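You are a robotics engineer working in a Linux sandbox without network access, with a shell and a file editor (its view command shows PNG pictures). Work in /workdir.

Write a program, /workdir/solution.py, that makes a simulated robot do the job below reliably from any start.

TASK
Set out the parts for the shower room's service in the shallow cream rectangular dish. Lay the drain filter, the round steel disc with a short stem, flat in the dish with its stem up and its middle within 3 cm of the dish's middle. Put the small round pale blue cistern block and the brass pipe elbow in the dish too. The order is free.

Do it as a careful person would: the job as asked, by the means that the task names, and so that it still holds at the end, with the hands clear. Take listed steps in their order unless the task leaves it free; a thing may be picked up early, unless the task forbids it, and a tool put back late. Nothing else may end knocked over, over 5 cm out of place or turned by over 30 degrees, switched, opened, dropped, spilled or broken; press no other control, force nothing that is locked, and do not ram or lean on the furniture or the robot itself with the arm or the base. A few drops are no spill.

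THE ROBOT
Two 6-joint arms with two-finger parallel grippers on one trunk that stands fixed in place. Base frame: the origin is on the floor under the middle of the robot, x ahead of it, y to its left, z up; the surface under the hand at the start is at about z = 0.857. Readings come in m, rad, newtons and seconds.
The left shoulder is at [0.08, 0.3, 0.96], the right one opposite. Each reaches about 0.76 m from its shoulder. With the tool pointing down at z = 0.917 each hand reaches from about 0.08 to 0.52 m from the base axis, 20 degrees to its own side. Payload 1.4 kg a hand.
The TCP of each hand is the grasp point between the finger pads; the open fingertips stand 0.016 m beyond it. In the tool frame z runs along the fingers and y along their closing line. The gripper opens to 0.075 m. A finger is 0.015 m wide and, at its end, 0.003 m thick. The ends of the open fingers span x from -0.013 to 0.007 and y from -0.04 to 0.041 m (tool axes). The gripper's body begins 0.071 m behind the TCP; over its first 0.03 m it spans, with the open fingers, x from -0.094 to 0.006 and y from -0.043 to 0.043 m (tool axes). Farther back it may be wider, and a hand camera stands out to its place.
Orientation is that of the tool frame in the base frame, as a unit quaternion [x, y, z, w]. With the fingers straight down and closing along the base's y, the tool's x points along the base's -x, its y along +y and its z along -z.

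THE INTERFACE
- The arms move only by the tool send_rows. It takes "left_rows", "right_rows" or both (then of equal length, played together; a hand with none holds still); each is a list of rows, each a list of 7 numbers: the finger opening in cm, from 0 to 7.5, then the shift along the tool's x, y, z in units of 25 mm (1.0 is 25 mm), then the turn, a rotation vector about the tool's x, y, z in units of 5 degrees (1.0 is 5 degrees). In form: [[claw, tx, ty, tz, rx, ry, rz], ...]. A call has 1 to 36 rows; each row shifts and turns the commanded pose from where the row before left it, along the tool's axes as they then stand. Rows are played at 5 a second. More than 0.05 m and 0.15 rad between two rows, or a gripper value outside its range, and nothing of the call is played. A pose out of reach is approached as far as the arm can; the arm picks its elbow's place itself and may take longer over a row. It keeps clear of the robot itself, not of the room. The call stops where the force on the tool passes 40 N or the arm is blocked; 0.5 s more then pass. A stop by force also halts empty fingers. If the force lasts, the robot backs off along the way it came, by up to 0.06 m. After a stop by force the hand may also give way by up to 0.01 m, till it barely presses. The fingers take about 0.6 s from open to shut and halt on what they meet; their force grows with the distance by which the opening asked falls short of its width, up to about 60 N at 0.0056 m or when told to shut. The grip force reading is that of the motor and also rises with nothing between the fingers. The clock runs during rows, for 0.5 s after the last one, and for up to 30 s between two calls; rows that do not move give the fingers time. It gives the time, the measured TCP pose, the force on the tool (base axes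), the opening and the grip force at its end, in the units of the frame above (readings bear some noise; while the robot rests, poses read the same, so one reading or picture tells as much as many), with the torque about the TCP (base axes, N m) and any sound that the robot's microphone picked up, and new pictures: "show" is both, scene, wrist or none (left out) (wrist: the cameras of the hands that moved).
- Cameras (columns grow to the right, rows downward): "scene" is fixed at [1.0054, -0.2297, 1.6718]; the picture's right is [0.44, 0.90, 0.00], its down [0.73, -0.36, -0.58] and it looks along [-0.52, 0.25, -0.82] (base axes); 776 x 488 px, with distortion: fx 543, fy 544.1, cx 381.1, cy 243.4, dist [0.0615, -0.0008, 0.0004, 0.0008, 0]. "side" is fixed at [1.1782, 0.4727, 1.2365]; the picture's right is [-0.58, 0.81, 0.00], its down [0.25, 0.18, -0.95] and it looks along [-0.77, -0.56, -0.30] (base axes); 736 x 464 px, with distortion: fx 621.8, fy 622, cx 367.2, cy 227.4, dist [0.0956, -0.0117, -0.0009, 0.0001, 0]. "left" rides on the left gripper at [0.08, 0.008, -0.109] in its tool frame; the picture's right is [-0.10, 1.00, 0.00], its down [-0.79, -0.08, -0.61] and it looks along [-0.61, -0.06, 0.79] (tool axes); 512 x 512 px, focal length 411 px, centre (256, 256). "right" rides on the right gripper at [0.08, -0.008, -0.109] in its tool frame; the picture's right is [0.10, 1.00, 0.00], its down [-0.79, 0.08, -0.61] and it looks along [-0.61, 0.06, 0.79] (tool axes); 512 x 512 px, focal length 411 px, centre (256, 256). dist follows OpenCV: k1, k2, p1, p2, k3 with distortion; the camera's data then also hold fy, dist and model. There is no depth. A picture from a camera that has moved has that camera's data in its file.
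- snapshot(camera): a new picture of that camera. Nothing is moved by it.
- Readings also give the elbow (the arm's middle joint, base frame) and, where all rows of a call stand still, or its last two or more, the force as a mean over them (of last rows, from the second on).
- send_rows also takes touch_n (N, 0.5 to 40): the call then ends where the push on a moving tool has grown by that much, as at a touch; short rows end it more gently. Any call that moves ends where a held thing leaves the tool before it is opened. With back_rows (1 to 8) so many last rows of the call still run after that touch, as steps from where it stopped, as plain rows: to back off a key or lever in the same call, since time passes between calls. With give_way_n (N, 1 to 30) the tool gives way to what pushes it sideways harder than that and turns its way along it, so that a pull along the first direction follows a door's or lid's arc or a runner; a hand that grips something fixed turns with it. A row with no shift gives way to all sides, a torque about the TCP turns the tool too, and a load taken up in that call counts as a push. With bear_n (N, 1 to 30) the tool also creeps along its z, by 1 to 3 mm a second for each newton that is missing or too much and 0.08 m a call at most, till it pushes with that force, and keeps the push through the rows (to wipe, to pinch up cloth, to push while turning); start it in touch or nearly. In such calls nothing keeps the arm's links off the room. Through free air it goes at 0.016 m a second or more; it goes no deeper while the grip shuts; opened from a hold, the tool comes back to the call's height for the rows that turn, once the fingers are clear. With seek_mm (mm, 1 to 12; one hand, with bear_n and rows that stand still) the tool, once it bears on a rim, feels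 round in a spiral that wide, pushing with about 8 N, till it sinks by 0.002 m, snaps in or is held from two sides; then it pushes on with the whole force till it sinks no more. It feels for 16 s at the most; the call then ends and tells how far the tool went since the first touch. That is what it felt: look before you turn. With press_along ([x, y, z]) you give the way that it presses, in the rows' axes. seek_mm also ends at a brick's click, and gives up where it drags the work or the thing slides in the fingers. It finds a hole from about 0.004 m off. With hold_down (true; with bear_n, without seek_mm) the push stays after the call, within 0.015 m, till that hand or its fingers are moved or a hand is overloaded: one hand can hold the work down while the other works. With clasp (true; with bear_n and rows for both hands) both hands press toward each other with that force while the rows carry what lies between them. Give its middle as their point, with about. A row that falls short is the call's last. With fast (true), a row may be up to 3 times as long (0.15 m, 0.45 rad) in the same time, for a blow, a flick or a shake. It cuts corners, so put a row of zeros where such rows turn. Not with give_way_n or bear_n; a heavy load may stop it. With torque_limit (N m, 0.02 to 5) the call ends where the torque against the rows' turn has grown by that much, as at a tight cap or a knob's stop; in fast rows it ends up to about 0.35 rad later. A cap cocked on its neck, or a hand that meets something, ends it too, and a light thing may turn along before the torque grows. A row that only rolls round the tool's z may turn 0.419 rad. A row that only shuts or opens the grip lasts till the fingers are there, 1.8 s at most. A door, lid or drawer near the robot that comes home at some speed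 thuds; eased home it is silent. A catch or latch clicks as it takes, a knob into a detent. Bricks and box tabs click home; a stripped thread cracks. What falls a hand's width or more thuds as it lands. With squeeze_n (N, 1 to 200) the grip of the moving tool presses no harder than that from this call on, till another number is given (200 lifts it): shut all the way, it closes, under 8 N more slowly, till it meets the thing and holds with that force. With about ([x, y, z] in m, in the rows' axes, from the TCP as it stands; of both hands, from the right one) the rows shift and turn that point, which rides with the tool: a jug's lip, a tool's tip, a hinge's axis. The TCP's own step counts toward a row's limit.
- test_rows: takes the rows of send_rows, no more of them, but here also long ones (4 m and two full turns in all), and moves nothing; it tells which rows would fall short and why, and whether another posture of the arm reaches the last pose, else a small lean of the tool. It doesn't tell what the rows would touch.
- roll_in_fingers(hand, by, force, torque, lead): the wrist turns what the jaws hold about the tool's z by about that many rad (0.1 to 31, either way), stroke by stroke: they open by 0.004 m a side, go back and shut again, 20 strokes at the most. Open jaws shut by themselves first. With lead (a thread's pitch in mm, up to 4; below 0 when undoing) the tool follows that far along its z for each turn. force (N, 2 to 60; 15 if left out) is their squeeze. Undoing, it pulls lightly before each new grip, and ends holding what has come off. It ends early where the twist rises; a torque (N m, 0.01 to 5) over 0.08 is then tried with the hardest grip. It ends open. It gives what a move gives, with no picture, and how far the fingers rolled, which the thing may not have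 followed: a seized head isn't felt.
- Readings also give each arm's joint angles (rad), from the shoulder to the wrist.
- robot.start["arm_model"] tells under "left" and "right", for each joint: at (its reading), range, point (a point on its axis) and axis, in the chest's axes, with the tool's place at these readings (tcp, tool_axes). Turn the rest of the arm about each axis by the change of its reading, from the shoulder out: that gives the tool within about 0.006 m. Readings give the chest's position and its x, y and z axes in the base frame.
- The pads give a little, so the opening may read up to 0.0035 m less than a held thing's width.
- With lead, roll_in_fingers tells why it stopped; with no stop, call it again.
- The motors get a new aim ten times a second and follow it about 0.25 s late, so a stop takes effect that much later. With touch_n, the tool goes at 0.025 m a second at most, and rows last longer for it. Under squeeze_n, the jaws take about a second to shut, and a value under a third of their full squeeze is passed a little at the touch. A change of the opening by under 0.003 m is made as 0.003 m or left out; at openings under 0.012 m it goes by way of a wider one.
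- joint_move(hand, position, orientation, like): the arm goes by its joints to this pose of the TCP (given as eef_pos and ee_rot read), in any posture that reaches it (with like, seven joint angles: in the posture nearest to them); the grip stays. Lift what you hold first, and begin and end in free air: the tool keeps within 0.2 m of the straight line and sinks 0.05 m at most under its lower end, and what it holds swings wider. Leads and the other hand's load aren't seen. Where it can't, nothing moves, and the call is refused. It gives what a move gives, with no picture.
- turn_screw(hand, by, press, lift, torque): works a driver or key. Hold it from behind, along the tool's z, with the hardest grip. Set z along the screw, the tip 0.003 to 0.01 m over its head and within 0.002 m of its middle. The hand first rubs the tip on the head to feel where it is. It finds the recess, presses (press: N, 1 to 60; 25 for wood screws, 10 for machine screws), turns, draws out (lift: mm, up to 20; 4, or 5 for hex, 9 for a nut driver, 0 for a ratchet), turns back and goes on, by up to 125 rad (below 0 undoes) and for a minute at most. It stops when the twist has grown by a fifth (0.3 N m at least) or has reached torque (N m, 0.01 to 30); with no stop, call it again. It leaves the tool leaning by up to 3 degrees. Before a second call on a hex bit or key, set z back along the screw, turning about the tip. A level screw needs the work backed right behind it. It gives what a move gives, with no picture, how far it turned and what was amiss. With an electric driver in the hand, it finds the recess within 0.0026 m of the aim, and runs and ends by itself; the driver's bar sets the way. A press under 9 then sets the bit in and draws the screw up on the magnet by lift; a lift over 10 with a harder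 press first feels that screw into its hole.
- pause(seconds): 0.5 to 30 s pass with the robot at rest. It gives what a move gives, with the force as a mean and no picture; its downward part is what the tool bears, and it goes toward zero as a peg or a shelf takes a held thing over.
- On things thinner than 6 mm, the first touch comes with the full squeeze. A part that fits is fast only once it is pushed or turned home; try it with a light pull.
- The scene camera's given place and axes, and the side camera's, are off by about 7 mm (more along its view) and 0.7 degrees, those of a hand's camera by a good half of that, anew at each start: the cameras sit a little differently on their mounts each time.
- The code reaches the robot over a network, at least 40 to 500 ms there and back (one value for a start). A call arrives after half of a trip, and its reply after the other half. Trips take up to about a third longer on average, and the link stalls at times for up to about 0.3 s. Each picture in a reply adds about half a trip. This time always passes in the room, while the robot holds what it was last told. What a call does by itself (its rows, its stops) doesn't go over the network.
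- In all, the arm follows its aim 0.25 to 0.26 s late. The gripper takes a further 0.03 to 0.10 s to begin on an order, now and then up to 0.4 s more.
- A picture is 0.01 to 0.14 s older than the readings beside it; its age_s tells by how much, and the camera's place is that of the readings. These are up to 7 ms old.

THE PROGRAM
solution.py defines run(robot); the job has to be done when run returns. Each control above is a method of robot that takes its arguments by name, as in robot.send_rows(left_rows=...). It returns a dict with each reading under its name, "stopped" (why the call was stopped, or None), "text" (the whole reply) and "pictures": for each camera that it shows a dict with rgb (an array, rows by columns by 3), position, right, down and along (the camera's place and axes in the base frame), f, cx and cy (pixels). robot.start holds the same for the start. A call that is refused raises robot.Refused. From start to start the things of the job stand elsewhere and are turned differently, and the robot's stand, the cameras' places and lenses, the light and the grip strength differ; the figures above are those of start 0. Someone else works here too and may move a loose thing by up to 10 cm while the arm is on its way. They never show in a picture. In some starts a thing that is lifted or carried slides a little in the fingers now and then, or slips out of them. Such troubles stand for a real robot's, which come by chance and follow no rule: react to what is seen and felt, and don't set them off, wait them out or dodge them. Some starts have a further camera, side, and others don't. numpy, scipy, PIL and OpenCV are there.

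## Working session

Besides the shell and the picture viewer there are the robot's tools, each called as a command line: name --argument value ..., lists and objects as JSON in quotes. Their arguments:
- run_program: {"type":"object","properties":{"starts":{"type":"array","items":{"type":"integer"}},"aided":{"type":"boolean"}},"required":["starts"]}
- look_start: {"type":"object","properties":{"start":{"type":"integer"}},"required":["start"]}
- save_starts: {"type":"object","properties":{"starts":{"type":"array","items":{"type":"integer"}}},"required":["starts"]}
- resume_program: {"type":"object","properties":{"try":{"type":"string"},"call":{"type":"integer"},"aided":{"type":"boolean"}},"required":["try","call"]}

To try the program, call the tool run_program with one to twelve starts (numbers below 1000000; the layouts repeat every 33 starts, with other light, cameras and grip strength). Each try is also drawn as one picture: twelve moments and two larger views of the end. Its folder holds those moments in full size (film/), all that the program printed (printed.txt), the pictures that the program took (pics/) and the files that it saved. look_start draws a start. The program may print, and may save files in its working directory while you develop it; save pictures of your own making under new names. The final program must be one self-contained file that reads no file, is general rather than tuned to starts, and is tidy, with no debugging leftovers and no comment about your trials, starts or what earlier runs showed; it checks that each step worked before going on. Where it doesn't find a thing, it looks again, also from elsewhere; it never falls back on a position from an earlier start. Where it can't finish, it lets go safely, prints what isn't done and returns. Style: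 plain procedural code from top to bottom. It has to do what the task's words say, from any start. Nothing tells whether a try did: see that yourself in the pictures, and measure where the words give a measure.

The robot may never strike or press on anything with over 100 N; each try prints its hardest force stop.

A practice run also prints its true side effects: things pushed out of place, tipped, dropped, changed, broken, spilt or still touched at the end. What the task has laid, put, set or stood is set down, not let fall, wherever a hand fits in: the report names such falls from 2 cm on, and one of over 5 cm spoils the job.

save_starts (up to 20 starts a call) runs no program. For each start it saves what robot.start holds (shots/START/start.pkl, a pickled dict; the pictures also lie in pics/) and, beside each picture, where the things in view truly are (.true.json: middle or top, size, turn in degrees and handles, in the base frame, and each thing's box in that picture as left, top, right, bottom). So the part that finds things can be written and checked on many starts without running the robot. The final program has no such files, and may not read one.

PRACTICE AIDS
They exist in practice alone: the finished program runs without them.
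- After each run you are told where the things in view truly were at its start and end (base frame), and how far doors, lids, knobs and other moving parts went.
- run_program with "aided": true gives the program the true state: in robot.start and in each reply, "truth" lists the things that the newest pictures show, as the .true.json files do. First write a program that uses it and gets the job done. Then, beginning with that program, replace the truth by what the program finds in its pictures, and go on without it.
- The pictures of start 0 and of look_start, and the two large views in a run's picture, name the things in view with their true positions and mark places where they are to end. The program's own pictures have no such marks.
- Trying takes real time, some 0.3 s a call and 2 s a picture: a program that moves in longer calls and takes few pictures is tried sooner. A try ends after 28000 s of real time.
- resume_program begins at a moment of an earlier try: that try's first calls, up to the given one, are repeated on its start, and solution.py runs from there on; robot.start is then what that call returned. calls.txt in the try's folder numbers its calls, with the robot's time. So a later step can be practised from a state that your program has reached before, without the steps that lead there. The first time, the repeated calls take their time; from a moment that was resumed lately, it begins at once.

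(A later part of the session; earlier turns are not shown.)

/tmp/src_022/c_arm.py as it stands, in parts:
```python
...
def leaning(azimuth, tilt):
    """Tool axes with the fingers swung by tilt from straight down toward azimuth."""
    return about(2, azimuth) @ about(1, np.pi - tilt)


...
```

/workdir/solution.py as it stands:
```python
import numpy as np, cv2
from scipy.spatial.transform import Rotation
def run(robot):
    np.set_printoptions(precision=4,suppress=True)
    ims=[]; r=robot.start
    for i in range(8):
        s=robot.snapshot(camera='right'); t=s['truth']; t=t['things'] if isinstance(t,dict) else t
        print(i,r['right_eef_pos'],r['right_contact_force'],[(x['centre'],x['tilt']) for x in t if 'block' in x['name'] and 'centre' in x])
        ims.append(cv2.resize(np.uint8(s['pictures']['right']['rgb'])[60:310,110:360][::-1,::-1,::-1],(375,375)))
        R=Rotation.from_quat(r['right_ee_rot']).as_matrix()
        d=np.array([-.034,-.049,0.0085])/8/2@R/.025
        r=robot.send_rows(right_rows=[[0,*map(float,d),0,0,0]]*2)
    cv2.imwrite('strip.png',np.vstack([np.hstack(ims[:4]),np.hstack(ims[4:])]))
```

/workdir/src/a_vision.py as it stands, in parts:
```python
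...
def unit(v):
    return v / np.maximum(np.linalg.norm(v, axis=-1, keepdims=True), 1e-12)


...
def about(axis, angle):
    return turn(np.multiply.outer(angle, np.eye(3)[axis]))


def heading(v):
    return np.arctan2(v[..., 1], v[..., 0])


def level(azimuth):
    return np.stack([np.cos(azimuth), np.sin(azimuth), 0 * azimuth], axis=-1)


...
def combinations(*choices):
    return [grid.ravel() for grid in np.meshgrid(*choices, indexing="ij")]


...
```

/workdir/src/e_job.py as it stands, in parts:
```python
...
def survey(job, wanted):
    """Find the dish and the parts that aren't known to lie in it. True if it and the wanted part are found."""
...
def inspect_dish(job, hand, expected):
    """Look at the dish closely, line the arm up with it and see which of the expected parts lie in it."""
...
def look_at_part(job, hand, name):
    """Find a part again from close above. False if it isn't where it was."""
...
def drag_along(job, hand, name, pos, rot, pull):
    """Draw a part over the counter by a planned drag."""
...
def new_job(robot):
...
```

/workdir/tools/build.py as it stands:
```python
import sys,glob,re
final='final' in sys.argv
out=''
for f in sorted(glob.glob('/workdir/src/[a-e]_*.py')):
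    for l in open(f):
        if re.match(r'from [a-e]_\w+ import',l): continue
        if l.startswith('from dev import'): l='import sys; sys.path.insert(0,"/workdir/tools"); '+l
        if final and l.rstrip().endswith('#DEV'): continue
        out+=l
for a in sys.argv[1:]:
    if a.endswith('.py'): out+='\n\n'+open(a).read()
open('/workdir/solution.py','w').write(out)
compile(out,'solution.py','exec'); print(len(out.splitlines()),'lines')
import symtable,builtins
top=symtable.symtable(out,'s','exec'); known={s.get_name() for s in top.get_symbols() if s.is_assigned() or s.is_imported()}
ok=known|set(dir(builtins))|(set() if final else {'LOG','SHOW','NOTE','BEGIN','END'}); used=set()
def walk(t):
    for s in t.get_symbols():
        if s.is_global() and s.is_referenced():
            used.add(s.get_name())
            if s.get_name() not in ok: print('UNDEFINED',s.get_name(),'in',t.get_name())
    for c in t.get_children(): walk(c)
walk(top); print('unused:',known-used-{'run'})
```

resume_program --try "023_start101" --call 161 --aided true

```text
start 101: the program ran to its end; ended at 345 s after 16 calls; force stops 0; side effects: none; picture: runs/024_start101/film.png
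truly, at the start (base frame, m): drain hair trap middle [0.701, 0.282, 0.881], turned 70.0 degrees; cream welcome tray top [0.66, -0.001, 0.87], turned 75.0 degrees; cistern block middle [0.751, -0.198, 0.878], turned -14.0 degrees; cream welcome tray middle [0.66, -0.001, 0.876], turned 75.0 degrees; brass elbow middle [0.597, -0.23, 0.877], turned -147.0 degrees; rechargeable cell middle [0.806, -0.343, 0.877], turned -96.0 degrees; rechargeable cell middle [0.8, -0.412, 0.877], turned -98.0 degrees; sewing things drawer middle [0.64, -0.604, 0.69], slid to 0.0 (shut 0.0, open 0.304); spare soaps drawer middle [0.687, -0.024, 0.69], slid to 0.0 (shut 0.0, open 0.304)
truly, at the end (base frame, m): drain hair trap middle [0.648, -0.011, 0.885], turned 46.0 degrees; cream welcome tray top [0.658, -0.001, 0.87], turned 74.0 degrees; cistern block middle [0.723, -0.115, 0.878], turned -24.0 degrees; cream welcome tray middle [0.658, -0.001, 0.876], turned 74.0 degrees; brass elbow middle [0.677, -0.058, 0.881], turned -131.0 degrees; card stand middle [0.857, -0.058, 0.877], turned 85.0 degrees; cell tester middle [0.873, -0.24, 0.879], turned -106.0 degrees; rechargeable cell middle [0.806, -0.343, 0.877], turned -96.0 degrees; cell test key middle [0.883, -0.259, 0.895], slid to -0.0 (shut 0.0, open 0.003); spare soaps drawer middle [0.687, -0.024, 0.69], slid to 0.0 (shut 0.0, open 0.304); cell tray middle [0.842, -0.378, 0.875], turned -95.0 degrees; rechargeable cell middle [0.884, -0.345, 0.877], turned -91.0 degrees; plain soap round middle [0.829, 0.075, 0.875], turned 85.0 degrees; rechargeable cell middle [0.8, -0.412, 0.877], turned -98.0 degrees; rechargeable cell middle [0.881, -0.382, 0.877], turned -92.0 degrees; rechargeable cell middle [0.878, -0.416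, 0.877], turned -98.0 degrees
truly, parts that move: sewing things drawer slides from 0 (shut) to 304 (open) mm: 0 at the start, 0 to 0 on the way, 0 at the end; spare soaps drawer slides from 0 (shut) to 304 (open) mm: 0 at the start, 0 to 0 on the way, 0 at the end; spare cells drawer slides from 0 (shut) to 304 (open) mm: 0 at the start, 0 to 0 on the way, 0 at the end; cell test key slides from 0 (shut) to 3 (open) mm: -0 at the start, -0 to -0 on the way, -0 at the end; door keys drawer slides from 0 (shut) to 304 (open) mm: 0 at the start, 0 to 0 on the way, 0 at the end
0 [0.7215, -0.1121, 0.9076] [-6.0, -2.0, 0.7] [([0.723, -0.116, 0.878], 0)]
1 [0.7221, -0.1145, 0.9076] [8.4, 3.7, 2.2] [([0.723, -0.116, 0.878], 0)]
2 [0.7175, -0.1219, 0.9081] [14.9, 4.8, 1.7] [([0.723, -0.116, 0.878], 0)]
3 [0.7128, -0.1284, 0.9078] [12.6, 4.1, 0.6] [([0.723, -0.116, 0.878], 0)]
4 [0.7079, -0.1346, 0.9036] [6.5, 2.8, 0.1] [([0.723, -0.115, 0.878], 0)]
5 [0.7017, -0.1392, 0.8991] [6.8, 2.6, -0.6] [([0.723, -0.115, 0.878], 0)]
6 [0.6944, -0.1483, 0.8931] [10.8, 3.5, -2.0] [([0.723, -0.115, 0.878], 0)]
7 [0.6901, -0.1552, 0.8948] [12.5, 4.1, -1.9] [([0.723, -0.115, 0.878], 0)]
```

View /workdir/runs/024_start101/strip.png

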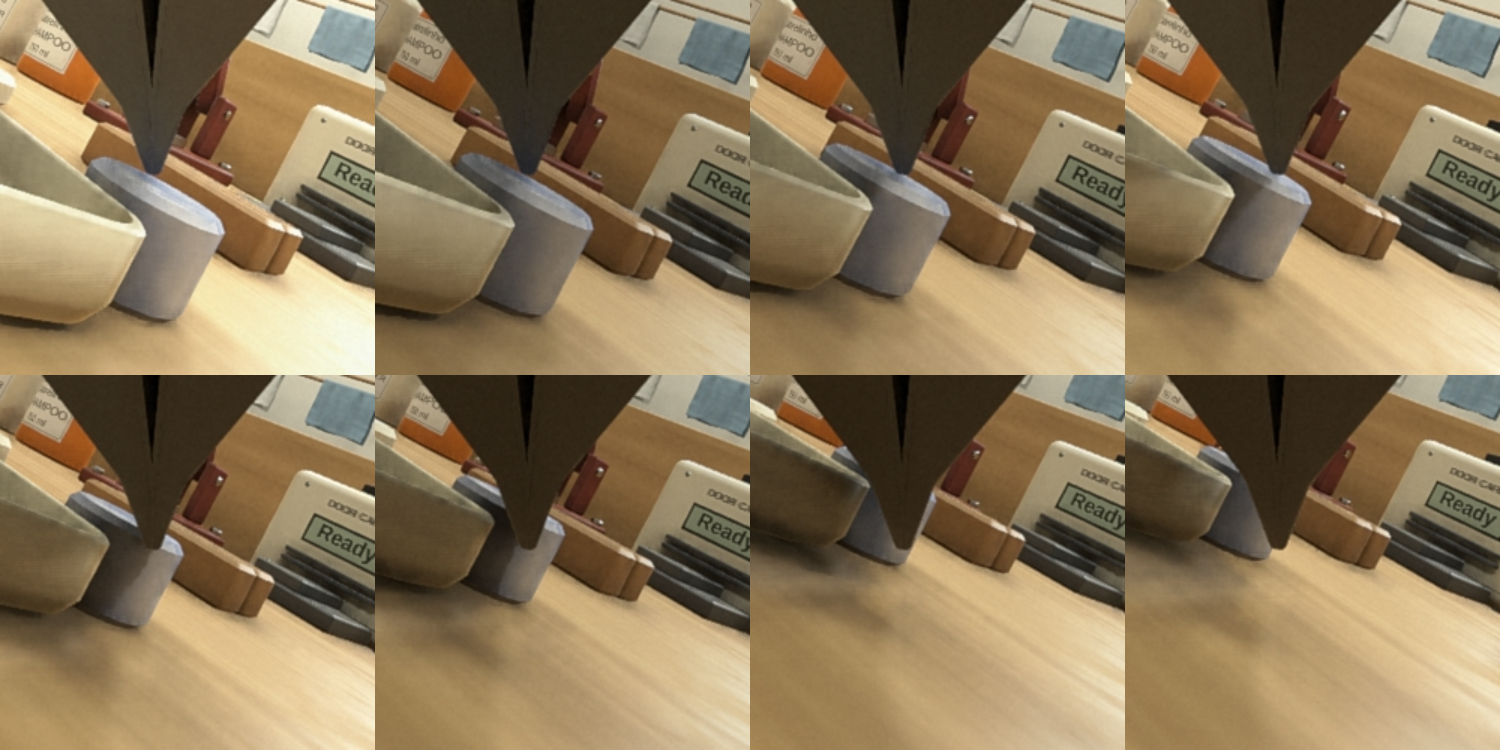

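```bash
cd /workdir && cp solution.py tools/exp_strip.py && python3 tools/build.py final
```

```text
1326 lines
unused: set()
```

```bash
cd /workdir && cat > solution.py <<'E'
import numpy as np, cv2
from scipy.spatial.transform import Rotation
def run(robot):
    np.set_printoptions(precision=4,suppress=True)
    S={'r':robot.start}
    def go(d,n=3,rot=(0,0,0)):
        R=Rotation.from_quat(S['r']['right_ee_rot']).as_matrix()
        d=np.array(d)/n@R/.025
        S['r']=robot.send_rows(right_rows=[[0,*map(float,d),*[a/n/5 for a in rot]]]*n)
    def tell(txt):
        r=S['r']; t=robot.snapshot(camera='right')['truth']; t=t['things'] if isinstance(t,dict) else t
        print(txt,r['right_eef_pos'],r['right_contact_force'],[(x['centre'],x['tilt']) for x in t if 'block' in x['name'] and 'centre' in x])
    def wiggle(txt):
        go([0.002,-.014,0]); tell(txt+' out'); go([-.002,.014,0]); tell(txt+' back')
    tell('start'); wiggle('plain')
    go([0,0,-.012]); wiggle('pressed'); go([0,0,-.012]); wiggle('pressed more')
    go([0,0,.024])
    for a,t in ((-15,-45),(-15,-60),(-30,-90),(90,0),(45,45)):
        go([0,0,.035]); go([0,0,0],12,(0,0,a)); go([0,0,-.04],8); tell(f'roll {t}'); wiggle(f'roll {t}')
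E
```

```text
(no output)
```

resume_program --try "023_start101" --call 161 --aided true

```text
start 101: the program ran to its end; ended at 392 s after 56 calls; force stops 0; side effects: loo block is still touched; picture: runs/025_start101/film.png
truly, at the start (base frame, m): drain hair trap middle [0.701, 0.282, 0.881], turned 70.0 degrees; cream welcome tray top [0.66, -0.001, 0.87], turned 75.0 degrees; cistern block middle [0.751, -0.198, 0.878], turned -14.0 degrees; cream welcome tray middle [0.66, -0.001, 0.876], turned 75.0 degrees; brass elbow middle [0.597, -0.23, 0.877], turned -147.0 degrees; rechargeable cell middle [0.806, -0.343, 0.877], turned -96.0 degrees; rechargeable cell middle [0.8, -0.412, 0.877], turned -98.0 degrees; sewing things drawer middle [0.64, -0.604, 0.69], slid to 0.0 (shut 0.0, open 0.304); spare soaps drawer middle [0.687, -0.024, 0.69], slid to 0.0 (shut 0.0, open 0.304)
truly, at the end (base frame, m): drain hair trap middle [0.649, -0.011, 0.885], turned 46.0 degrees; cream welcome tray top [0.658, 0.0, 0.87], turned 74.0 degrees; cistern block middle [0.734, -0.128, 0.878], turned -27.0 degrees; cream welcome tray middle [0.658, 0.0, 0.876], turned 74.0 degrees; brass elbow middle [0.678, -0.057, 0.881], turned -131.0 degrees; card stand middle [0.857, -0.058, 0.877], turned 85.0 degrees; cell tester middle [0.873, -0.24, 0.879], turned -106.0 degrees; plain soap round middle [0.829, 0.075, 0.875], turned 85.0 degrees; cell test key middle [0.883, -0.259, 0.895], slid to -0.0 (shut 0.0, open 0.003); spare soaps drawer middle [0.687, -0.024, 0.69], slid to 0.0 (shut 0.0, open 0.304); rechargeable cell middle [0.806, -0.343, 0.877], turned -96.0 degrees; plain soap round middle [0.849, 0.133, 0.875], turned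 85.0 degrees; rechargeable cell middle [0.884, -0.345, 0.877], turned -91.0 degrees; cell tray middle [0.842, -0.378, 0.875], turned -95.0 degrees; rechargeable cell middle [0.881, -0.382, 0.877], turned -92.0 degrees; rechargeable cell middle [0.8, -0.412, 0.877], turned -98.0 degrees
truly, parts that move: sewing things drawer slides from 0 (shut) to 304 (open) mm: 0 at the start, 0 to 0 on the way, 0 at the end; spare soaps drawer slides from 0 (shut) to 304 (open) mm: 0 at the start, 0 to 0 on the way, 0 at the end; cell test key slides from 0 (shut) to 3 (open) mm: -0 at the start, -0 to -0 on the way, -0 at the end
start [0.7215, -0.1121, 0.9076] [-6.0, -2.0, 0.7] [([0.723, -0.116, 0.878], 0)]
plain out [0.7274, -0.1243, 0.9076] [7.5, 3.1, 1.2] [([0.723, -0.116, 0.878], 0)]
plain back [0.7237, -0.1128, 0.9073] [-6.9, -3.0, 1.2] [([0.723, -0.116, 0.878], 0)]
pressed out [0.731, -0.1218, 0.9067] [3.0, 1.6, 2.6] [([0.723, -0.116, 0.878], 0)]
pressed back [0.7284, -0.1143, 0.9066] [-10.7, -5.0, 0.3] [([0.723, -0.116, 0.878], 0)]
pressed more out [0.7342, -0.1179, 0.9058] [5.3, 2.8, 3.8] [([0.725, -0.116, 0.88], 8)]
pressed more back [0.7324, -0.1127, 0.9054] [-12.2, -3.5, 2.2] [([0.724, -0.115, 0.88], 6)]
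roll -45 [0.7271, -0.1118, 0.908] [2.4, 1.1, 3.0] [([0.724, -0.115, 0.878], 0)]
roll -45 out [0.7315, -0.1196, 0.9077] [6.1, 2.8, 1.6] [([0.724, -0.116, 0.878], 0)]
roll -45 back [0.7291, -0.1151, 0.9074] [-8.5, -3.1, 0.7] [([0.724, -0.116, 0.878], 0)]
roll -60 [0.731, -0.1112, 0.9079] [6.8, 1.8, 2.4] [([0.726, -0.115, 0.878], 1)]
roll -60 out [0.735, -0.116, 0.9078] [6.5, 2.1, 2.4] [([0.728, -0.116, 0.88], 10)]
roll -60 back [0.7323, -0.1104, 0.9071] [-10.9, -4.4, 1.6] [([0.727, -0.115, 0.879], 4)]
roll -90 [0.7341, -0.1117, 0.9048] [-7.0, -2.4, 2.9] [([0.729, -0.115, 0.879], 2)]
roll -90 out [0.737, -0.1159, 0.9053] [6.7, 2.9, 1.2] [([0.73, -0.116, 0.88], 7)]
roll -90 back [0.7353, -0.1114, 0.9051] [-5.1, -1.8, 2.5] [([0.73, -0.115, 0.879], 5)]
roll 0 [0.7371, -0.1067, 0.9014] [6.3, 2.7, 3.1] [([0.729, -0.116, 0.878], 0)]
roll 0 out [0.7391, -0.1097, 0.9012] [-6.0, 0.3, 3.4] [([0.731, -0.118, 0.878], 0)]
roll 0 back [0.7384, -0.1072, 0.9015] [-6.0, -1.8, 2.1] [([0.731, -0.118, 0.878], 0)]
roll 45 [0.7394, -0.1056, 0.8926] [-1.5, 0.1, 2.4] [([0.731, -0.119, 0.878], 0)]
roll 45 out [0.7428, -0.115, 0.8928] [9.7, 3.9, 2.9] [([0.734, -0.128, 0.878], 0)]
roll 45 back [0.7409, -0.1088, 0.8906] [-1.8, -0.3, 1.0] [([0.734, -0.128, 0.878], 0)]
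```

```bash
cd /workdir && cp solution.py tools/exp_wiggle.py && python3 tools/build.py final
```

```text
1326 lines
unused: set()
```

```bash
cd /workdir && cat > tools/exp_fric.py <<'E'
def run(robot):
    import dev
    job = new_job(robot)
    name, hand = "block", "right"
    survey(job, name); inspect_dish(job, hand, set())
    for label, tilt, roll, beyond, aside in (("A", 66, -45, 0.008, 0), ("E", 73, -90, 0.004, 0), ("B", 56, 0, 0.008, 0), ("C", 66, -45, 0.0, 80), ("hook", 70, -60, 0.024, 20), ("hook0", 50, 0, 0.023, 50)):
        if not look_at_part(job, hand, name):
            survey(job, name); look_at_part(job, hand, name)
        pos, rot = job["things"][name]
        top = pos + 0.012 * UP
        outward = heading(pos - SHOULDER[hand])
        axes = leaning(outward, np.radians(tilt)) @ about(2, np.radians(roll))
        corners = np.array(combinations([-0.006, 0.007], [-0.003, 0.003], [0.016]))
        place = top + beyond * level(outward) - axes @ [0.004, 0, 0.016]
        place[2] = top[2] - (axes[2] @ corners).min() - 0.002 * (beyond > 0.02)
        pull = -0.025 * level(outward + np.radians(aside))
        before = np.array(dev._S["truth"][name]["centre"])
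        drag_along(job, hand, name, place, axes, pull)
        job["robot"].snapshot(camera=hand)
        print(label, ((dev._S["truth"][name]["centre"] - before) @ unit(pull) * 1000).round(), end="; ")
E
python3 tools/build.py tools/exp_fric.py
```

```text
1373 lines
unused: set()
```

run_program --starts '[101,107,99,102,108,106]' --aided true

```text
start 101: the program ran to its end; ended at 116 s after 81 calls; force stops 0; side effects: none; picture: runs/026_start101/film.png
truly, at the start (base frame, m): drain hair trap middle [0.701, 0.282, 0.881], turned 70.0 degrees; cream welcome tray top [0.66, -0.001, 0.87], turned 75.0 degrees; cistern block middle [0.751, -0.198, 0.878], turned -14.0 degrees; cream welcome tray middle [0.66, -0.001, 0.876], turned 75.0 degrees; brass elbow middle [0.597, -0.23, 0.877], turned -147.0 degrees; rechargeable cell middle [0.806, -0.343, 0.877], turned -96.0 degrees; rechargeable cell middle [0.8, -0.412, 0.877], turned -98.0 degrees; sewing things drawer middle [0.64, -0.604, 0.69], slid to 0.0 (shut 0.0, open 0.304); spare soaps drawer middle [0.687, -0.024, 0.69], slid to 0.0 (shut 0.0, open 0.304)
truly, at the end (base frame, m): drain hair trap middle [0.701, 0.282, 0.881], turned 70.0 degrees; cream welcome tray top [0.66, -0.001, 0.87], turned 75.0 degrees; cistern block middle [0.692, -0.248, 0.878], turned -23.0 degrees; cream welcome tray middle [0.66, -0.001, 0.876], turned 75.0 degrees; brass elbow middle [0.595, -0.232, 0.877], turned -149.0 degrees; rechargeable cell middle [0.806, -0.343, 0.877], turned -96.0 degrees; rechargeable cell middle [0.803, -0.375, 0.877], turned -97.0 degrees; cell tester middle [0.873, -0.24, 0.879], turned -106.0 degrees; cell test key middle [0.883, -0.259, 0.895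], slid to -0.0 (shut 0.0, open 0.003); rechargeable cell middle [0.8, -0.412, 0.877], turned -98.0 degrees; cell tray middle [0.842, -0.378, 0.875], turned -95.0 degrees; rechargeable cell middle [0.884, -0.345, 0.877], turned -91.0 degrees; rechargeable cell middle [0.881, -0.382, 0.877], turned -92.0 degrees; rechargeable cell middle [0.878, -0.416, 0.877], turned -98.0 degrees; card stand middle [0.857, -0.058, 0.877], turned 85.0 degrees; flat key middle [0.818, -0.494, 0.87], turned 105.0 degrees
truly, parts that move: sewing things drawer slides from 0 (shut) to 304 (open) mm: 0 at the start, 0 to 0 on the way, 0 at the end; spare soaps drawer slides from 0 (shut) to 304 (open) mm: 0 at the start, 0 to 0 on the way, 0 at the end; cell test key slides from 0 (shut) to 3 (open) mm: -0 at the start, -0 to -0 on the way, -0 at the end
A 18.0; E 18.0; B 0.0; C 17.0; hook 19.0; hook0 19.0;

start 107: the program ran to its end; ended at 119 s after 78 calls; force stops 0; side effects: none; picture: runs/026_start107/film.png
truly, at the start (base frame, m): drain hair trap middle [0.585, 0.242, 0.879], turned -121.0 degrees; cream welcome tray top [0.661, -0.003, 0.868], turned 14.0 degrees; cistern block middle [0.76, -0.181, 0.876], turned -153.0 degrees; cream welcome tray middle [0.661, -0.003, 0.874], turned 14.0 degrees; brass elbow middle [0.552, -0.214, 0.875], turned 175.0 degrees; plain soap round middle [0.777, 0.304, 0.873], turned 96.0 degrees; plain soap round middle [0.798, 0.246, 0.873], turned 96.0 degrees; plain soap round middle [0.789, 0.184, 0.873], turned 96.0 degrees; spare soaps drawer middle [0.669, 0.061, 0.688], slid to 0.0 (shut 0.0, open 0.304); travel bottle middle [0.815, 0.418, 0.913], turned 96.0 degrees; spare cells drawer middle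 [0.607, 0.64, 0.688], slid to 0.0 (shut 0.0, open 0.304); sewing things drawer middle [0.73, -0.518, 0.688], slid to 0.0 (shut 0.0, open 0.304)
truly, at the end (base frame, m): drain hair trap middle [0.585, 0.242, 0.879], turned -121.0 degrees; cream welcome tray top [0.661, -0.003, 0.868], turned 14.0 degrees; cistern block middle [0.675, -0.25, 0.876], turned -157.0 degrees; cream welcome tray middle [0.661, -0.003, 0.874], turned 14.0 degrees; brass elbow middle [0.552, -0.214, 0.875], turned 175.0 degrees; rechargeable cell middle [0.844, -0.231, 0.875], turned -85.0 degrees; rechargeable cell middle [0.848, -0.262, 0.875], turned -86.0 degrees; rechargeable cell middle [0.852, -0.299, 0.875], turned -88.0 degrees; cell tray middle [0.887, -0.258, 0.873], turned -84.0 degrees; rechargeable cell middle [0.921, -0.218, 0.875], turned -80.0 degrees; rechargeable cell middle [0.925, -0.255, 0.875], turned -81.0 degrees; flat key middle [0.885, -0.376, 0.868], turned 116.0 degrees; rechargeable cell middle [0.929, -0.289, 0.875], turned -87.0 degrees; cell test key middle [0.904, -0.134, 0.893], slid to -0.0 (shut 0.0, open 0.003); cell tester middle [0.892, -0.117, 0.877], turned -95.0 degrees; bamboo toothbrush middle [0.917, -0.446, 0.872], turned 92.0 degrees
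truly, parts that move: spare soaps drawer slides from 0 (shut) to 304 (open) mm: 0 at the start, 0 to 0 on the way, 0 at the end; spare cells drawer slides from 0 (shut) to 304 (open) mm: 0 at the start, 0 to 0 on the way, 0 at the end; sewing things drawer slides from 0 (shut) to 304 (open) mm: 0 at the start, 0 to 0 on the way, 0 at the end; cell test key slides from 0 (shut) to 3 (open) mm: -0 at the start, -0 to -0 on the way, -0 at the end
A 55.0; E 13.0; B 0.0; C 6.0; hook 17.0; hook0 16.0;

start 99: the program ran to its end; ended at 148 s after 84 calls; force stops 0; side effects: none; picture: runs/026_start99/film.png
truly, at the start (base frame, m): drain hair trap middle [0.662, 0.261, 0.876], turned -14.0 degrees; cream welcome tray top [0.623, 0.015, 0.865], turned 81.0 degrees; cistern block middle [0.736, -0.2, 0.873], turned -92.0 degrees; cream welcome tray middle [0.623, 0.015, 0.871], turned 81.0 degrees; brass elbow middle [0.494, -0.264, 0.872], turned 107.0 degrees; sewing things drawer middle [0.608, -0.553, 0.685], slid to 0.0 (shut 0.0, open 0.304); rechargeable cell middle [0.775, -0.366, 0.872], turned -100.0 degrees; rechargeable cell middle [0.779, -0.329, 0.872], turned -99.0 degrees; rechargeable cell middle [0.782, -0.298, 0.872], turned -98.0 degrees; cell tray middle [0.818, -0.334, 0.87], turned -97.0 degrees; flat key middle [0.79, -0.449, 0.864], turned 103.0 degrees; spare soaps drawer middle [0.675, 0.025, 0.685], slid to 0.0 (shut 0.0, open 0.304); plain soap round middle [0.834, 0.238, 0.87], turned 83.0 degrees; wind-up torch middle [0.538, -0.725, 0.883], turned -77.0 degrees
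truly, at the end (base frame, m): drain hair trap middle [0.662, 0.261, 0.876], turned -14.0 degrees; cream welcome tray top [0.623, 0.015, 0.865], turned 81.0 degrees; cistern block middle [0.613, -0.198, 0.873], turned -93.0 degrees; cream welcome tray middle [0.623, 0.015, 0.871], turned 81.0 degrees; brass elbow middle [0.494, -0.264, 0.872], turned 107.0 degrees; rechargeable cell middle [0.782, -0.298, 0.872], turned -98.0 degrees; rechargeable cell middle [0.779, -0.329, 0.872], turned -99.0 degrees; rechargeable cell middle [0.775, -0.366, 0.872], turned -100.0 degrees; cell tester middle [0.854, -0.197, 0.874], turned -108.0 degrees; cell test key middle [0.862, -0.216, 0.889], slid to -0.0 (shut 0.0, open 0.003); cell tray middle [0.818, -0.334, 0.87], turned -97.0 degrees; rechargeable cell middle [0.86, -0.303, 0.872], turned -93.0 degrees; rechargeable cell middle [0.856, -0.339, 0.872], turned -94.0 degrees; rechargeable cell middle [0.852, -0.373, 0.872], turned -100.0 degrees; card stand middle [0.844, -0.014, 0.872], turned 83.0 degrees; flat key middle [0.79, -0.449, 0.864], turned 103.0 degrees
truly, parts that move: sewing things drawer slides from 0 (shut) to 304 (open) mm: 0 at the start, 0 to 0 on the way, 0 at the end; spare soaps drawer slides from 0 (shut) to 304 (open) mm: 0 at the start, 0 to 0 on the way, 0 at the end; cell test key slides from 0 (shut) to 3 (open) mm: -0 at the start, -0 to -0 on the way, -0 at the end
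A 80.0; E 13.0; B 0.0; C 6.0; hook 19.0; hook0 18.0;

start 102: the program ran to its end; ended at 131 s after 88 calls; force stops 0; side effects: none; picture: runs/026_start102/film.png
truly, at the start (base frame, m): drain hair trap middle [0.624, 0.243, 0.874], turned -112.0 degrees; cream welcome tray top [0.567, 0.033, 0.863], turned 105.0 degrees; cistern block middle [0.726, -0.206, 0.871], turned 154.0 degrees; cream welcome tray middle [0.567, 0.033, 0.869], turned 105.0 degrees; brass elbow middle [0.564, -0.268, 0.87], turned -34.0 degrees; plain soap round middle [0.762, 0.272, 0.868], turned 94.0 degrees; plain soap round middle [0.781, 0.213, 0.868], turned 94.0 degrees; plain soap round middle [0.771, 0.152, 0.868], turned 94.0 degrees; travel bottle middle [0.803, 0.385, 0.907], turned 94.0 degrees; rechargeable cell middle [0.814, -0.264, 0.87], turned -87.0 degrees; rechargeable cell middle [0.817, -0.296, 0.87], turned -88.0 degrees; spare soaps drawer middle [0.647, 0.032, 0.683], slid to 0.0 (shut 0.0, open 0.304); travel bottle cap middle [0.803, 0.385, 0.952], turned 94.0 degrees; rechargeable cell middle [0.819, -0.333, 0.87], turned -89.0 degrees; spare cells drawer middle [0.602, 0.612, 0.683], slid to 0.0 (shut 0.0, open 0.304); travel bottle middle [0.798, 0.455, 0.907], turned 94.0 degrees
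truly, at the end (base frame, m): drain hair trap middle [0.624, 0.243, 0.874], turned -112.0 degrees; cream welcome tray top [0.567, 0.033, 0.863], turned 105.0 degrees; cistern block middle [0.734, -0.174, 0.871], turned 160.0 degrees; cream welcome tray middle [0.567, 0.033, 0.869], turned 105.0 degrees; brass elbow middle [0.564, -0.268, 0.87], turned -34.0 degrees; rechargeable cell middle [0.814, -0.264, 0.87], turned -87.0 degrees; rechargeable cell middle [0.817, -0.296, 0.87], turned -88.0 degrees; cell tester middle [0.865, -0.152, 0.872], turned -97.0 degrees; cell test key middle [0.877, -0.169, 0.887], slid to -0.0 (shut 0.0, open 0.003); cell tray middle [0.856, -0.293, 0.868], turned -86.0 degrees; rechargeable cell middle [0.819, -0.333, 0.87], turned -89.0 degrees; rechargeable cell middle [0.891, -0.254, 0.87], turned -82.0 degrees; rechargeable cell middle [0.894, -0.291, 0.87], turned -83.0 degrees; rechargeable cell middle [0.897, -0.325, 0.87], turned -89.0 degrees; card stand middle [0.82, 0.025, 0.87], turned 94.0 degrees; flat key middle [0.85, -0.411, 0.862], turned 114.0 degrees
truly, parts that move: spare soaps drawer slides from 0 (shut) to 304 (open) mm: 0 at the start, 0 to 0 on the way, 0 at the end; spare cells drawer slides from 0 (shut) to 304 (open) mm: 0 at the start, 0 to 0 on the way, 0 at the end; sewing things drawer slides from 0 (shut) to 304 (open) mm: 0 at the start, 0 to 0 on the way, 0 at the end; cell test key slides from 0 (shut) to 3 (open) mm: -0 at the start, -0 to -0 on the way, -0 at the end
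A -45.0; E 15.0; B 0.0; C 10.0; hook 20.0; hook0 -0.0;

start 108: the program ran to its end; ended at 159 s after 102 calls; force stops 0; side effects: none; picture: runs/026_start108/film.png
truly, at the start (base frame, m): drain hair trap middle [0.655, 0.241, 0.879], turned -165.0 degrees; cream welcome tray top [0.635, -0.089, 0.869], turned 109.0 degrees; cistern block middle [0.771, -0.273, 0.876], turned -81.0 degrees; cream welcome tray middle [0.635, -0.089, 0.874], turned 109.0 degrees; brass elbow middle [0.696, -0.377, 0.875], turned -101.0 degrees; spare cells drawer middle [0.626, 0.521, 0.689], slid to 0.0 (shut 0.0, open 0.304); plain soap round middle [0.785, 0.181, 0.873], turned 94.0 degrees; spare soaps drawer middle [0.67, -0.059, 0.689], slid to 0.0 (shut 0.0, open 0.304); travel bottle middle [0.822, 0.364, 0.913], turned 94.0 degrees; travel bottle middle [0.827, 0.294, 0.913], turned 94.0 degrees; alarm test key middle [0.56, 0.701, 0.901], slid to -0.0 (shut 0.0, open 0.003); travel bottle cap middle [0.822, 0.364, 0.957], turned 94.0 degrees; travel bottle cap middle [0.827, 0.294, 0.957], turned 94.0 degrees; travel bottle middle [0.816, 0.434, 0.913], turned 94.0 degrees; rechargeable cell middle [0.837, -0.355, 0.875], turned -87.0 degrees; travel bottle cap middle [0.816, 0.434, 0.957], turned 94.0 degrees
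truly, at the end (base frame, m): drain hair trap middle [0.655, 0.241, 0.879], turned -165.0 degrees; cream welcome tray top [0.622, -0.086, 0.869], turned 104.0 degrees; cistern block middle [0.806, -0.197, 0.876], turned -86.0 degrees; cream welcome tray middle [0.622, -0.086, 0.874], turned 104.0 degrees; brass elbow middle [0.696, -0.377, 0.875], turned -101.0 degrees; cell tester middle [0.888, -0.243, 0.877], turned -97.0 degrees; rechargeable cell middle [0.837, -0.355, 0.875], turned -87.0 degrees; cell test key middle [0.9, -0.26, 0.893], slid to -0.0 (shut 0.0, open 0.003); card stand middle [0.843, -0.066, 0.875], turned 94.0 degrees; rechargeable cell middle [0.84, -0.387, 0.875], turned -88.0 degrees; cell tray middle [0.879, -0.384, 0.873], turned -86.0 degrees; rechargeable cell middle [0.915, -0.345, 0.875], turned -82.0 degrees; rechargeable cell middle [0.843, -0.424, 0.875], turned -89.0 degrees; rechargeable cell middle [0.917, -0.382, 0.875], turned -83.0 degrees; spare soaps drawer middle [0.67, -0.059, 0.689], slid to 0.0 (shut 0.0, open 0.304); plain soap round middle [0.795, 0.061, 0.873], turned 94.0 degrees
truly, parts that move: spare cells drawer slides from 0 (shut) to 304 (open) mm: 0 at the start, 0 to 0 on the way, 0 at the end; spare soaps drawer slides from 0 (shut) to 304 (open) mm: 0 at the start, 0 to 0 on the way, 0 at the end; alarm test key slides from 0 (shut) to 3 (open) mm: -0 at the start, -0 to -0 on the way, -0 at the end; cell test key slides from 0 (shut) to 3 (open) mm: -0 at the start, -0 to -0 on the way, -0 at the end
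A -33.0; E -0.0; B 0.0; C 3.0; hook 2.0; hook0 0.0;

start 106: the program ran to its end; ended at 138 s after 91 calls; force stops 0; side effects: none; picture: runs/026_start106/film.png
truly, at the start (base frame, m): drain hair trap middle [0.52, 0.302, 0.88], turned -94.0 degrees; cream welcome tray top [0.653, 0.014, 0.869], turned 160.0 degrees; cistern block middle [0.764, -0.199, 0.877], turned -176.0 degrees; cream welcome tray middle [0.653, 0.014, 0.875], turned 160.0 degrees; brass elbow middle [0.622, -0.179, 0.876], turned 140.0 degrees; spare cells drawer middle [0.603, 0.708, 0.689], slid to 0.0 (shut 0.0, open 0.304); sewing things drawer middle [0.715, -0.451, 0.689], slid to 0.0 (shut 0.0, open 0.304); alarm test key middle [0.534, 0.886, 0.901], slid to -0.0 (shut 0.0, open 0.003); smoke alarm middle [0.547, 0.901, 0.882], turned -94.0 degrees; rechargeable cell middle [0.839, -0.233, 0.876], turned -88.0 degrees
truly, at the end (base frame, m): drain hair trap middle [0.52, 0.302, 0.88], turned -94.0 degrees; cream welcome tray top [0.653, 0.014, 0.869], turned 160.0 degrees; cistern block middle [0.727, -0.226, 0.877], turned 177.0 degrees; cream welcome tray middle [0.653, 0.014, 0.875], turned 160.0 degrees; brass elbow middle [0.608, -0.184, 0.876], turned 156.0 degrees; rechargeable cell middle [0.839, -0.233, 0.876], turned -88.0 degrees; rechargeable cell middle [0.835, -0.196, 0.876], turned -86.0 degrees; rechargeable cell middle [0.832, -0.165, 0.876], turned -86.0 degrees; cell tray middle [0.874, -0.192, 0.874], turned -84.0 degrees; flat key middle [0.871, -0.311, 0.868], turned 116.0 degrees; rechargeable cell middle [0.916, -0.224, 0.876], turned -88.0 degrees; rechargeable cell middle [0.913, -0.19, 0.876], turned -82.0 degrees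; rechargeable cell middle [0.909, -0.153, 0.876], turned -81.0 degrees; bamboo toothbrush middle [0.902, -0.381, 0.873], turned 92.0 degrees; cell test key middle [0.893, -0.068, 0.893], slid to -0.0 (shut 0.0, open 0.003); cell tester middle [0.88, -0.051, 0.878], turned -95.0 degrees
truly, parts that move: spare cells drawer slides from 0 (shut) to 304 (open) mm: 0 at the start, 0 to 0 on the way, 0 at the end; sewing things drawer slides from 0 (shut) to 304 (open) mm: 0 at the start, 0 to 0 on the way, 0 at the end; alarm test key slides from 0 (shut) to 3 (open) mm: -0 at the start, -0 to -0 on the way, -0 at the end; spare soaps drawer slides from 0 (shut) to 304 (open) mm: 0 at the start, 0 to 0 on the way, 0 at the end; cell test key slides from 0 (shut) to 3 (open) mm: -0 at the start, -0 to -0 on the way, -0 at the end
A 17.0; E 6.0; B 0.0; C 16.0; hook 20.0; hook0 -2.0;
```

```bash
cd /workdir && for s in 102 106; do tail -12 runs/026_start$s/log.txt | cut -c1-150; echo; done; grep -v ' see ' runs/026_start108/log.txt | tail -52 | cut -c1-120
```

```text
114    move right [ 0.73  -0.174  0.951] [-10.4  -1.5   0.2] [7.6 1.5 1. ]
115    move right [ 0.73  -0.174  0.951] [-10.3  -2.4   0.5] [8.  2.  0.9]
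115   see 15 block [ 0.741 -0.17   0.887] 0.8
115  follow block [4.4 2.5 1.6] 
117    move right [ 0.754 -0.167  0.928] [-27.6  -4.   -0.4] [8.  2.8 0.8]
119    move right [ 0.754 -0.167  0.928] [-27.5  -5.3  -2. ] [8.  4.2 0.9]
120    move right [ 0.754 -0.167  0.928] [-27.6  -3.4  11.1] [8.  6.1 1.6]
122    move right [ 0.754 -0.167  0.928] [-27.2  -2.7 -12.9] [ 8.   7.3 -2.3]
125    down [-24.   -0.9   2.8] [-3.3, -1.5, 1.7]
126    down [-19.7  -0.4   1.8] [6.9, 0.8, 1.3]
127    down [-18.6   0.3   1.1] [0.3, -0.2, 2.1]
130    dragged [-10.3   6.6   1.2]

120   see 14 block [ 0.723 -0.216  0.884] 0.76
123    move right [ 0.716 -0.217  0.95 ] [-2.5  0.1  2.5] [0. 0. 0.]
123   see 15 block [ 0.723 -0.217  0.884] 0.63
123  follow block [-0.2 -0.9 -0.2] 
125    move right [ 0.736 -0.215  0.925] [-8.6 -0.3  2.8] [ 0.9 -0.  -0.9]
126    move right [ 0.736 -0.215  0.925] [-10.2  -0.3 -10.2] [ 3.9  0.1 -1.9]
128    move right [ 0.736 -0.215  0.925] [-11.2  -0.6   1.6] [7.5 0.2 1.7]
129    move right [ 0.736 -0.215  0.925] [-7.9 -0.2  7.4] [8.  0.4 1.1]
131    down [-1.   0.4  1.2] [8.7, 1.7, 1.8]
132    down [1.4 0.7 0. ] [-8.4, -0.5, 0.2]
133    down [3.6 0.8 0.2] [12.5, 1.5, 2.3]
136    dragged [ 9.5  1.4 -5.5]

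42    down [-0.7 -1.   0.5] [1.2, -0.4, 1.3]
43    down [-0.6 -1.1 -3.7] [-5.5, -1.6, 1.9]
44    down [-0.2 -0.9 -3.4] [3.7, 0.5, 1.1]
46    dragged [ 2.7 -0.7 -2.5]
56    move right [ 0.774 -0.208  0.95 ] [-36.   -4.5  -2.7] [0. 0. 0.]
57    move right [ 0.774 -0.208  0.95 ] [-36.3  -3.4   3.4] [8.  1.6 0.9]
58    move right [ 0.774 -0.208  0.95 ] [-35.2  -4.1  -2.3] [ 8.   2.8 -0.2]
60    move right [ 0.774 -0.208  0.95 ] [-36.4  -3.1   0.1] [8.  4.2 0.6]
60  follow block [ 2.2  9.4 11.2] 
62    move right [ 0.796 -0.196  0.936] [-54.3  -4.7   0.5] [8.  5.3 0.5]
64    move right [ 0.796 -0.196  0.936] [-56.6  -4.9  -7.8] [8.  7.  0.3]
67    move right [ 0.796 -0.196  0.936] [-56.6  -4.3   3.3] [8.  8.  3.1]
69    move right [ 0.796 -0.196  0.936] [-55.4  -4.   -0.8] [8.  8.  1.9]
73    down [-53.3  -3.9  -6.3] [3.6, 0.8, 0.5]
74    down [-52.7  -3.9  -8.4] [6.8, 1.2, 0.6]
75    down [-52.2  -3.2 -12.7] [12.2, 1.2, 0.1]
76    down [-53.   -5.7 -21.2] [10.4, 1.9, 0.0]
77    down [-53.1  -4.9 -25.4] [0.9, 1.2, -0.3]
78    down [-53.6  -5.1 -28.4] [-4.5, -1.1, -0.9]
79    down [-53.4  -5.1 -29. ] [-3.7, -1.8, 0.0]
81    dragged [-42.2  -3.  -29.4]
88    move right [ 0.762 -0.206  0.949] [ 0.6 -1.9  0.4] [0. 0. 0.]
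88  follow block [-1.7  2.5  2.1] 
90    move right [ 0.78  -0.201  0.926] [-2.2  1.   3.7] [-0.2  0.7 -0.1]
91    move right [ 0.78  -0.201  0.926] [-3.1 -0.9 -4.4] [ 0.6  0.3 -1.4]
92    move right [ 0.78  -0.201  0.926] [-3.3 -0.5 -3.5] [1.6 0.6 0.1]
93    move right [ 0.78  -0.201  0.926] [-3.2 -1.3  3.1] [2.8 0.8 1.3]
96    down [3.  1.3 6.2] [-10.1, -1.0, 0.4]
97    down [3.  1.3 6.3] [2.1, 0.7, 1.8]
98    down [4.3 1.8 6.2] [8.5, 1.5, 2.0]
100    dragged [ 5.7  0.5 12.8]
110    move right [ 0.79  -0.206  0.945] [-3.  -0.5  0.8] [0. 0. 0.]
110  follow block [3.3 6.5 9.6] 
112    move right [ 0.813 -0.197  0.93 ] [-23.1  -4.9   4.7] [ 1.1  0.2 -0.3]
113    move right [ 0.813 -0.197  0.93 ] [-23.7  -5.1  -2.6] [ 8.   1.9 -1.9]
115    move right [ 0.813 -0.197  0.93 ] [-24.7  -4.7  -2.4] [ 8.   3.6 -1. ]
116    move right [ 0.813 -0.197  0.93 ] [-23.4  -3.9  -0.3] [ 8.   5.3 -0.2]
119    down [-21.1  -2.9   1.5] [2.0, -0.4, 0.4]
122    dragged [-11.9   0.7  -4.9]
129    move right [ 0.79 -0.21  0.95] [-75.2  -9.4 -11. ] [0. 0. 0.]
131    move right [ 0.79 -0.21  0.95] [-78.6  -7.4   5.9] [8.  3.3 3.9]
132    move right [ 0.79 -0.21  0.95] [-75.7  -7.5  -0.1] [8.  5.9 1.8]
134    move right [ 0.79 -0.21  0.95] [-76.7  -6.3   2.7] [8.  8.  1.9]
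134  follow block [ 4.6 10.2  9.2] 
138    move right [ 0.815 -0.197  0.934] [-97.7  -8.3   1.9] [8.  8.  0.9]
141    move right [ 0.815 -0.197  0.934] [-97.   -7.9  -1. ] [8.  8.  0.3]
145    move right [ 0.815 -0.197  0.934] [-97.3  -8.4  -2.9] [8.  8.  0.6]
148    move right [ 0.815 -0.197  0.934] [-97.7  -8.6   1.5] [8.  8.  1.6]
152    down [-93.1  -8.3  -6.8] [3.7, 0.2, 0.5]
153    down [-94.   -8.9 -15. ] [10.2, 1.0, 0.0]
154    down [-93.1  -8.6 -14.9] [0.2, 0.0, -0.4]
157    dragged [-87.   -1.8 -27.7]
```

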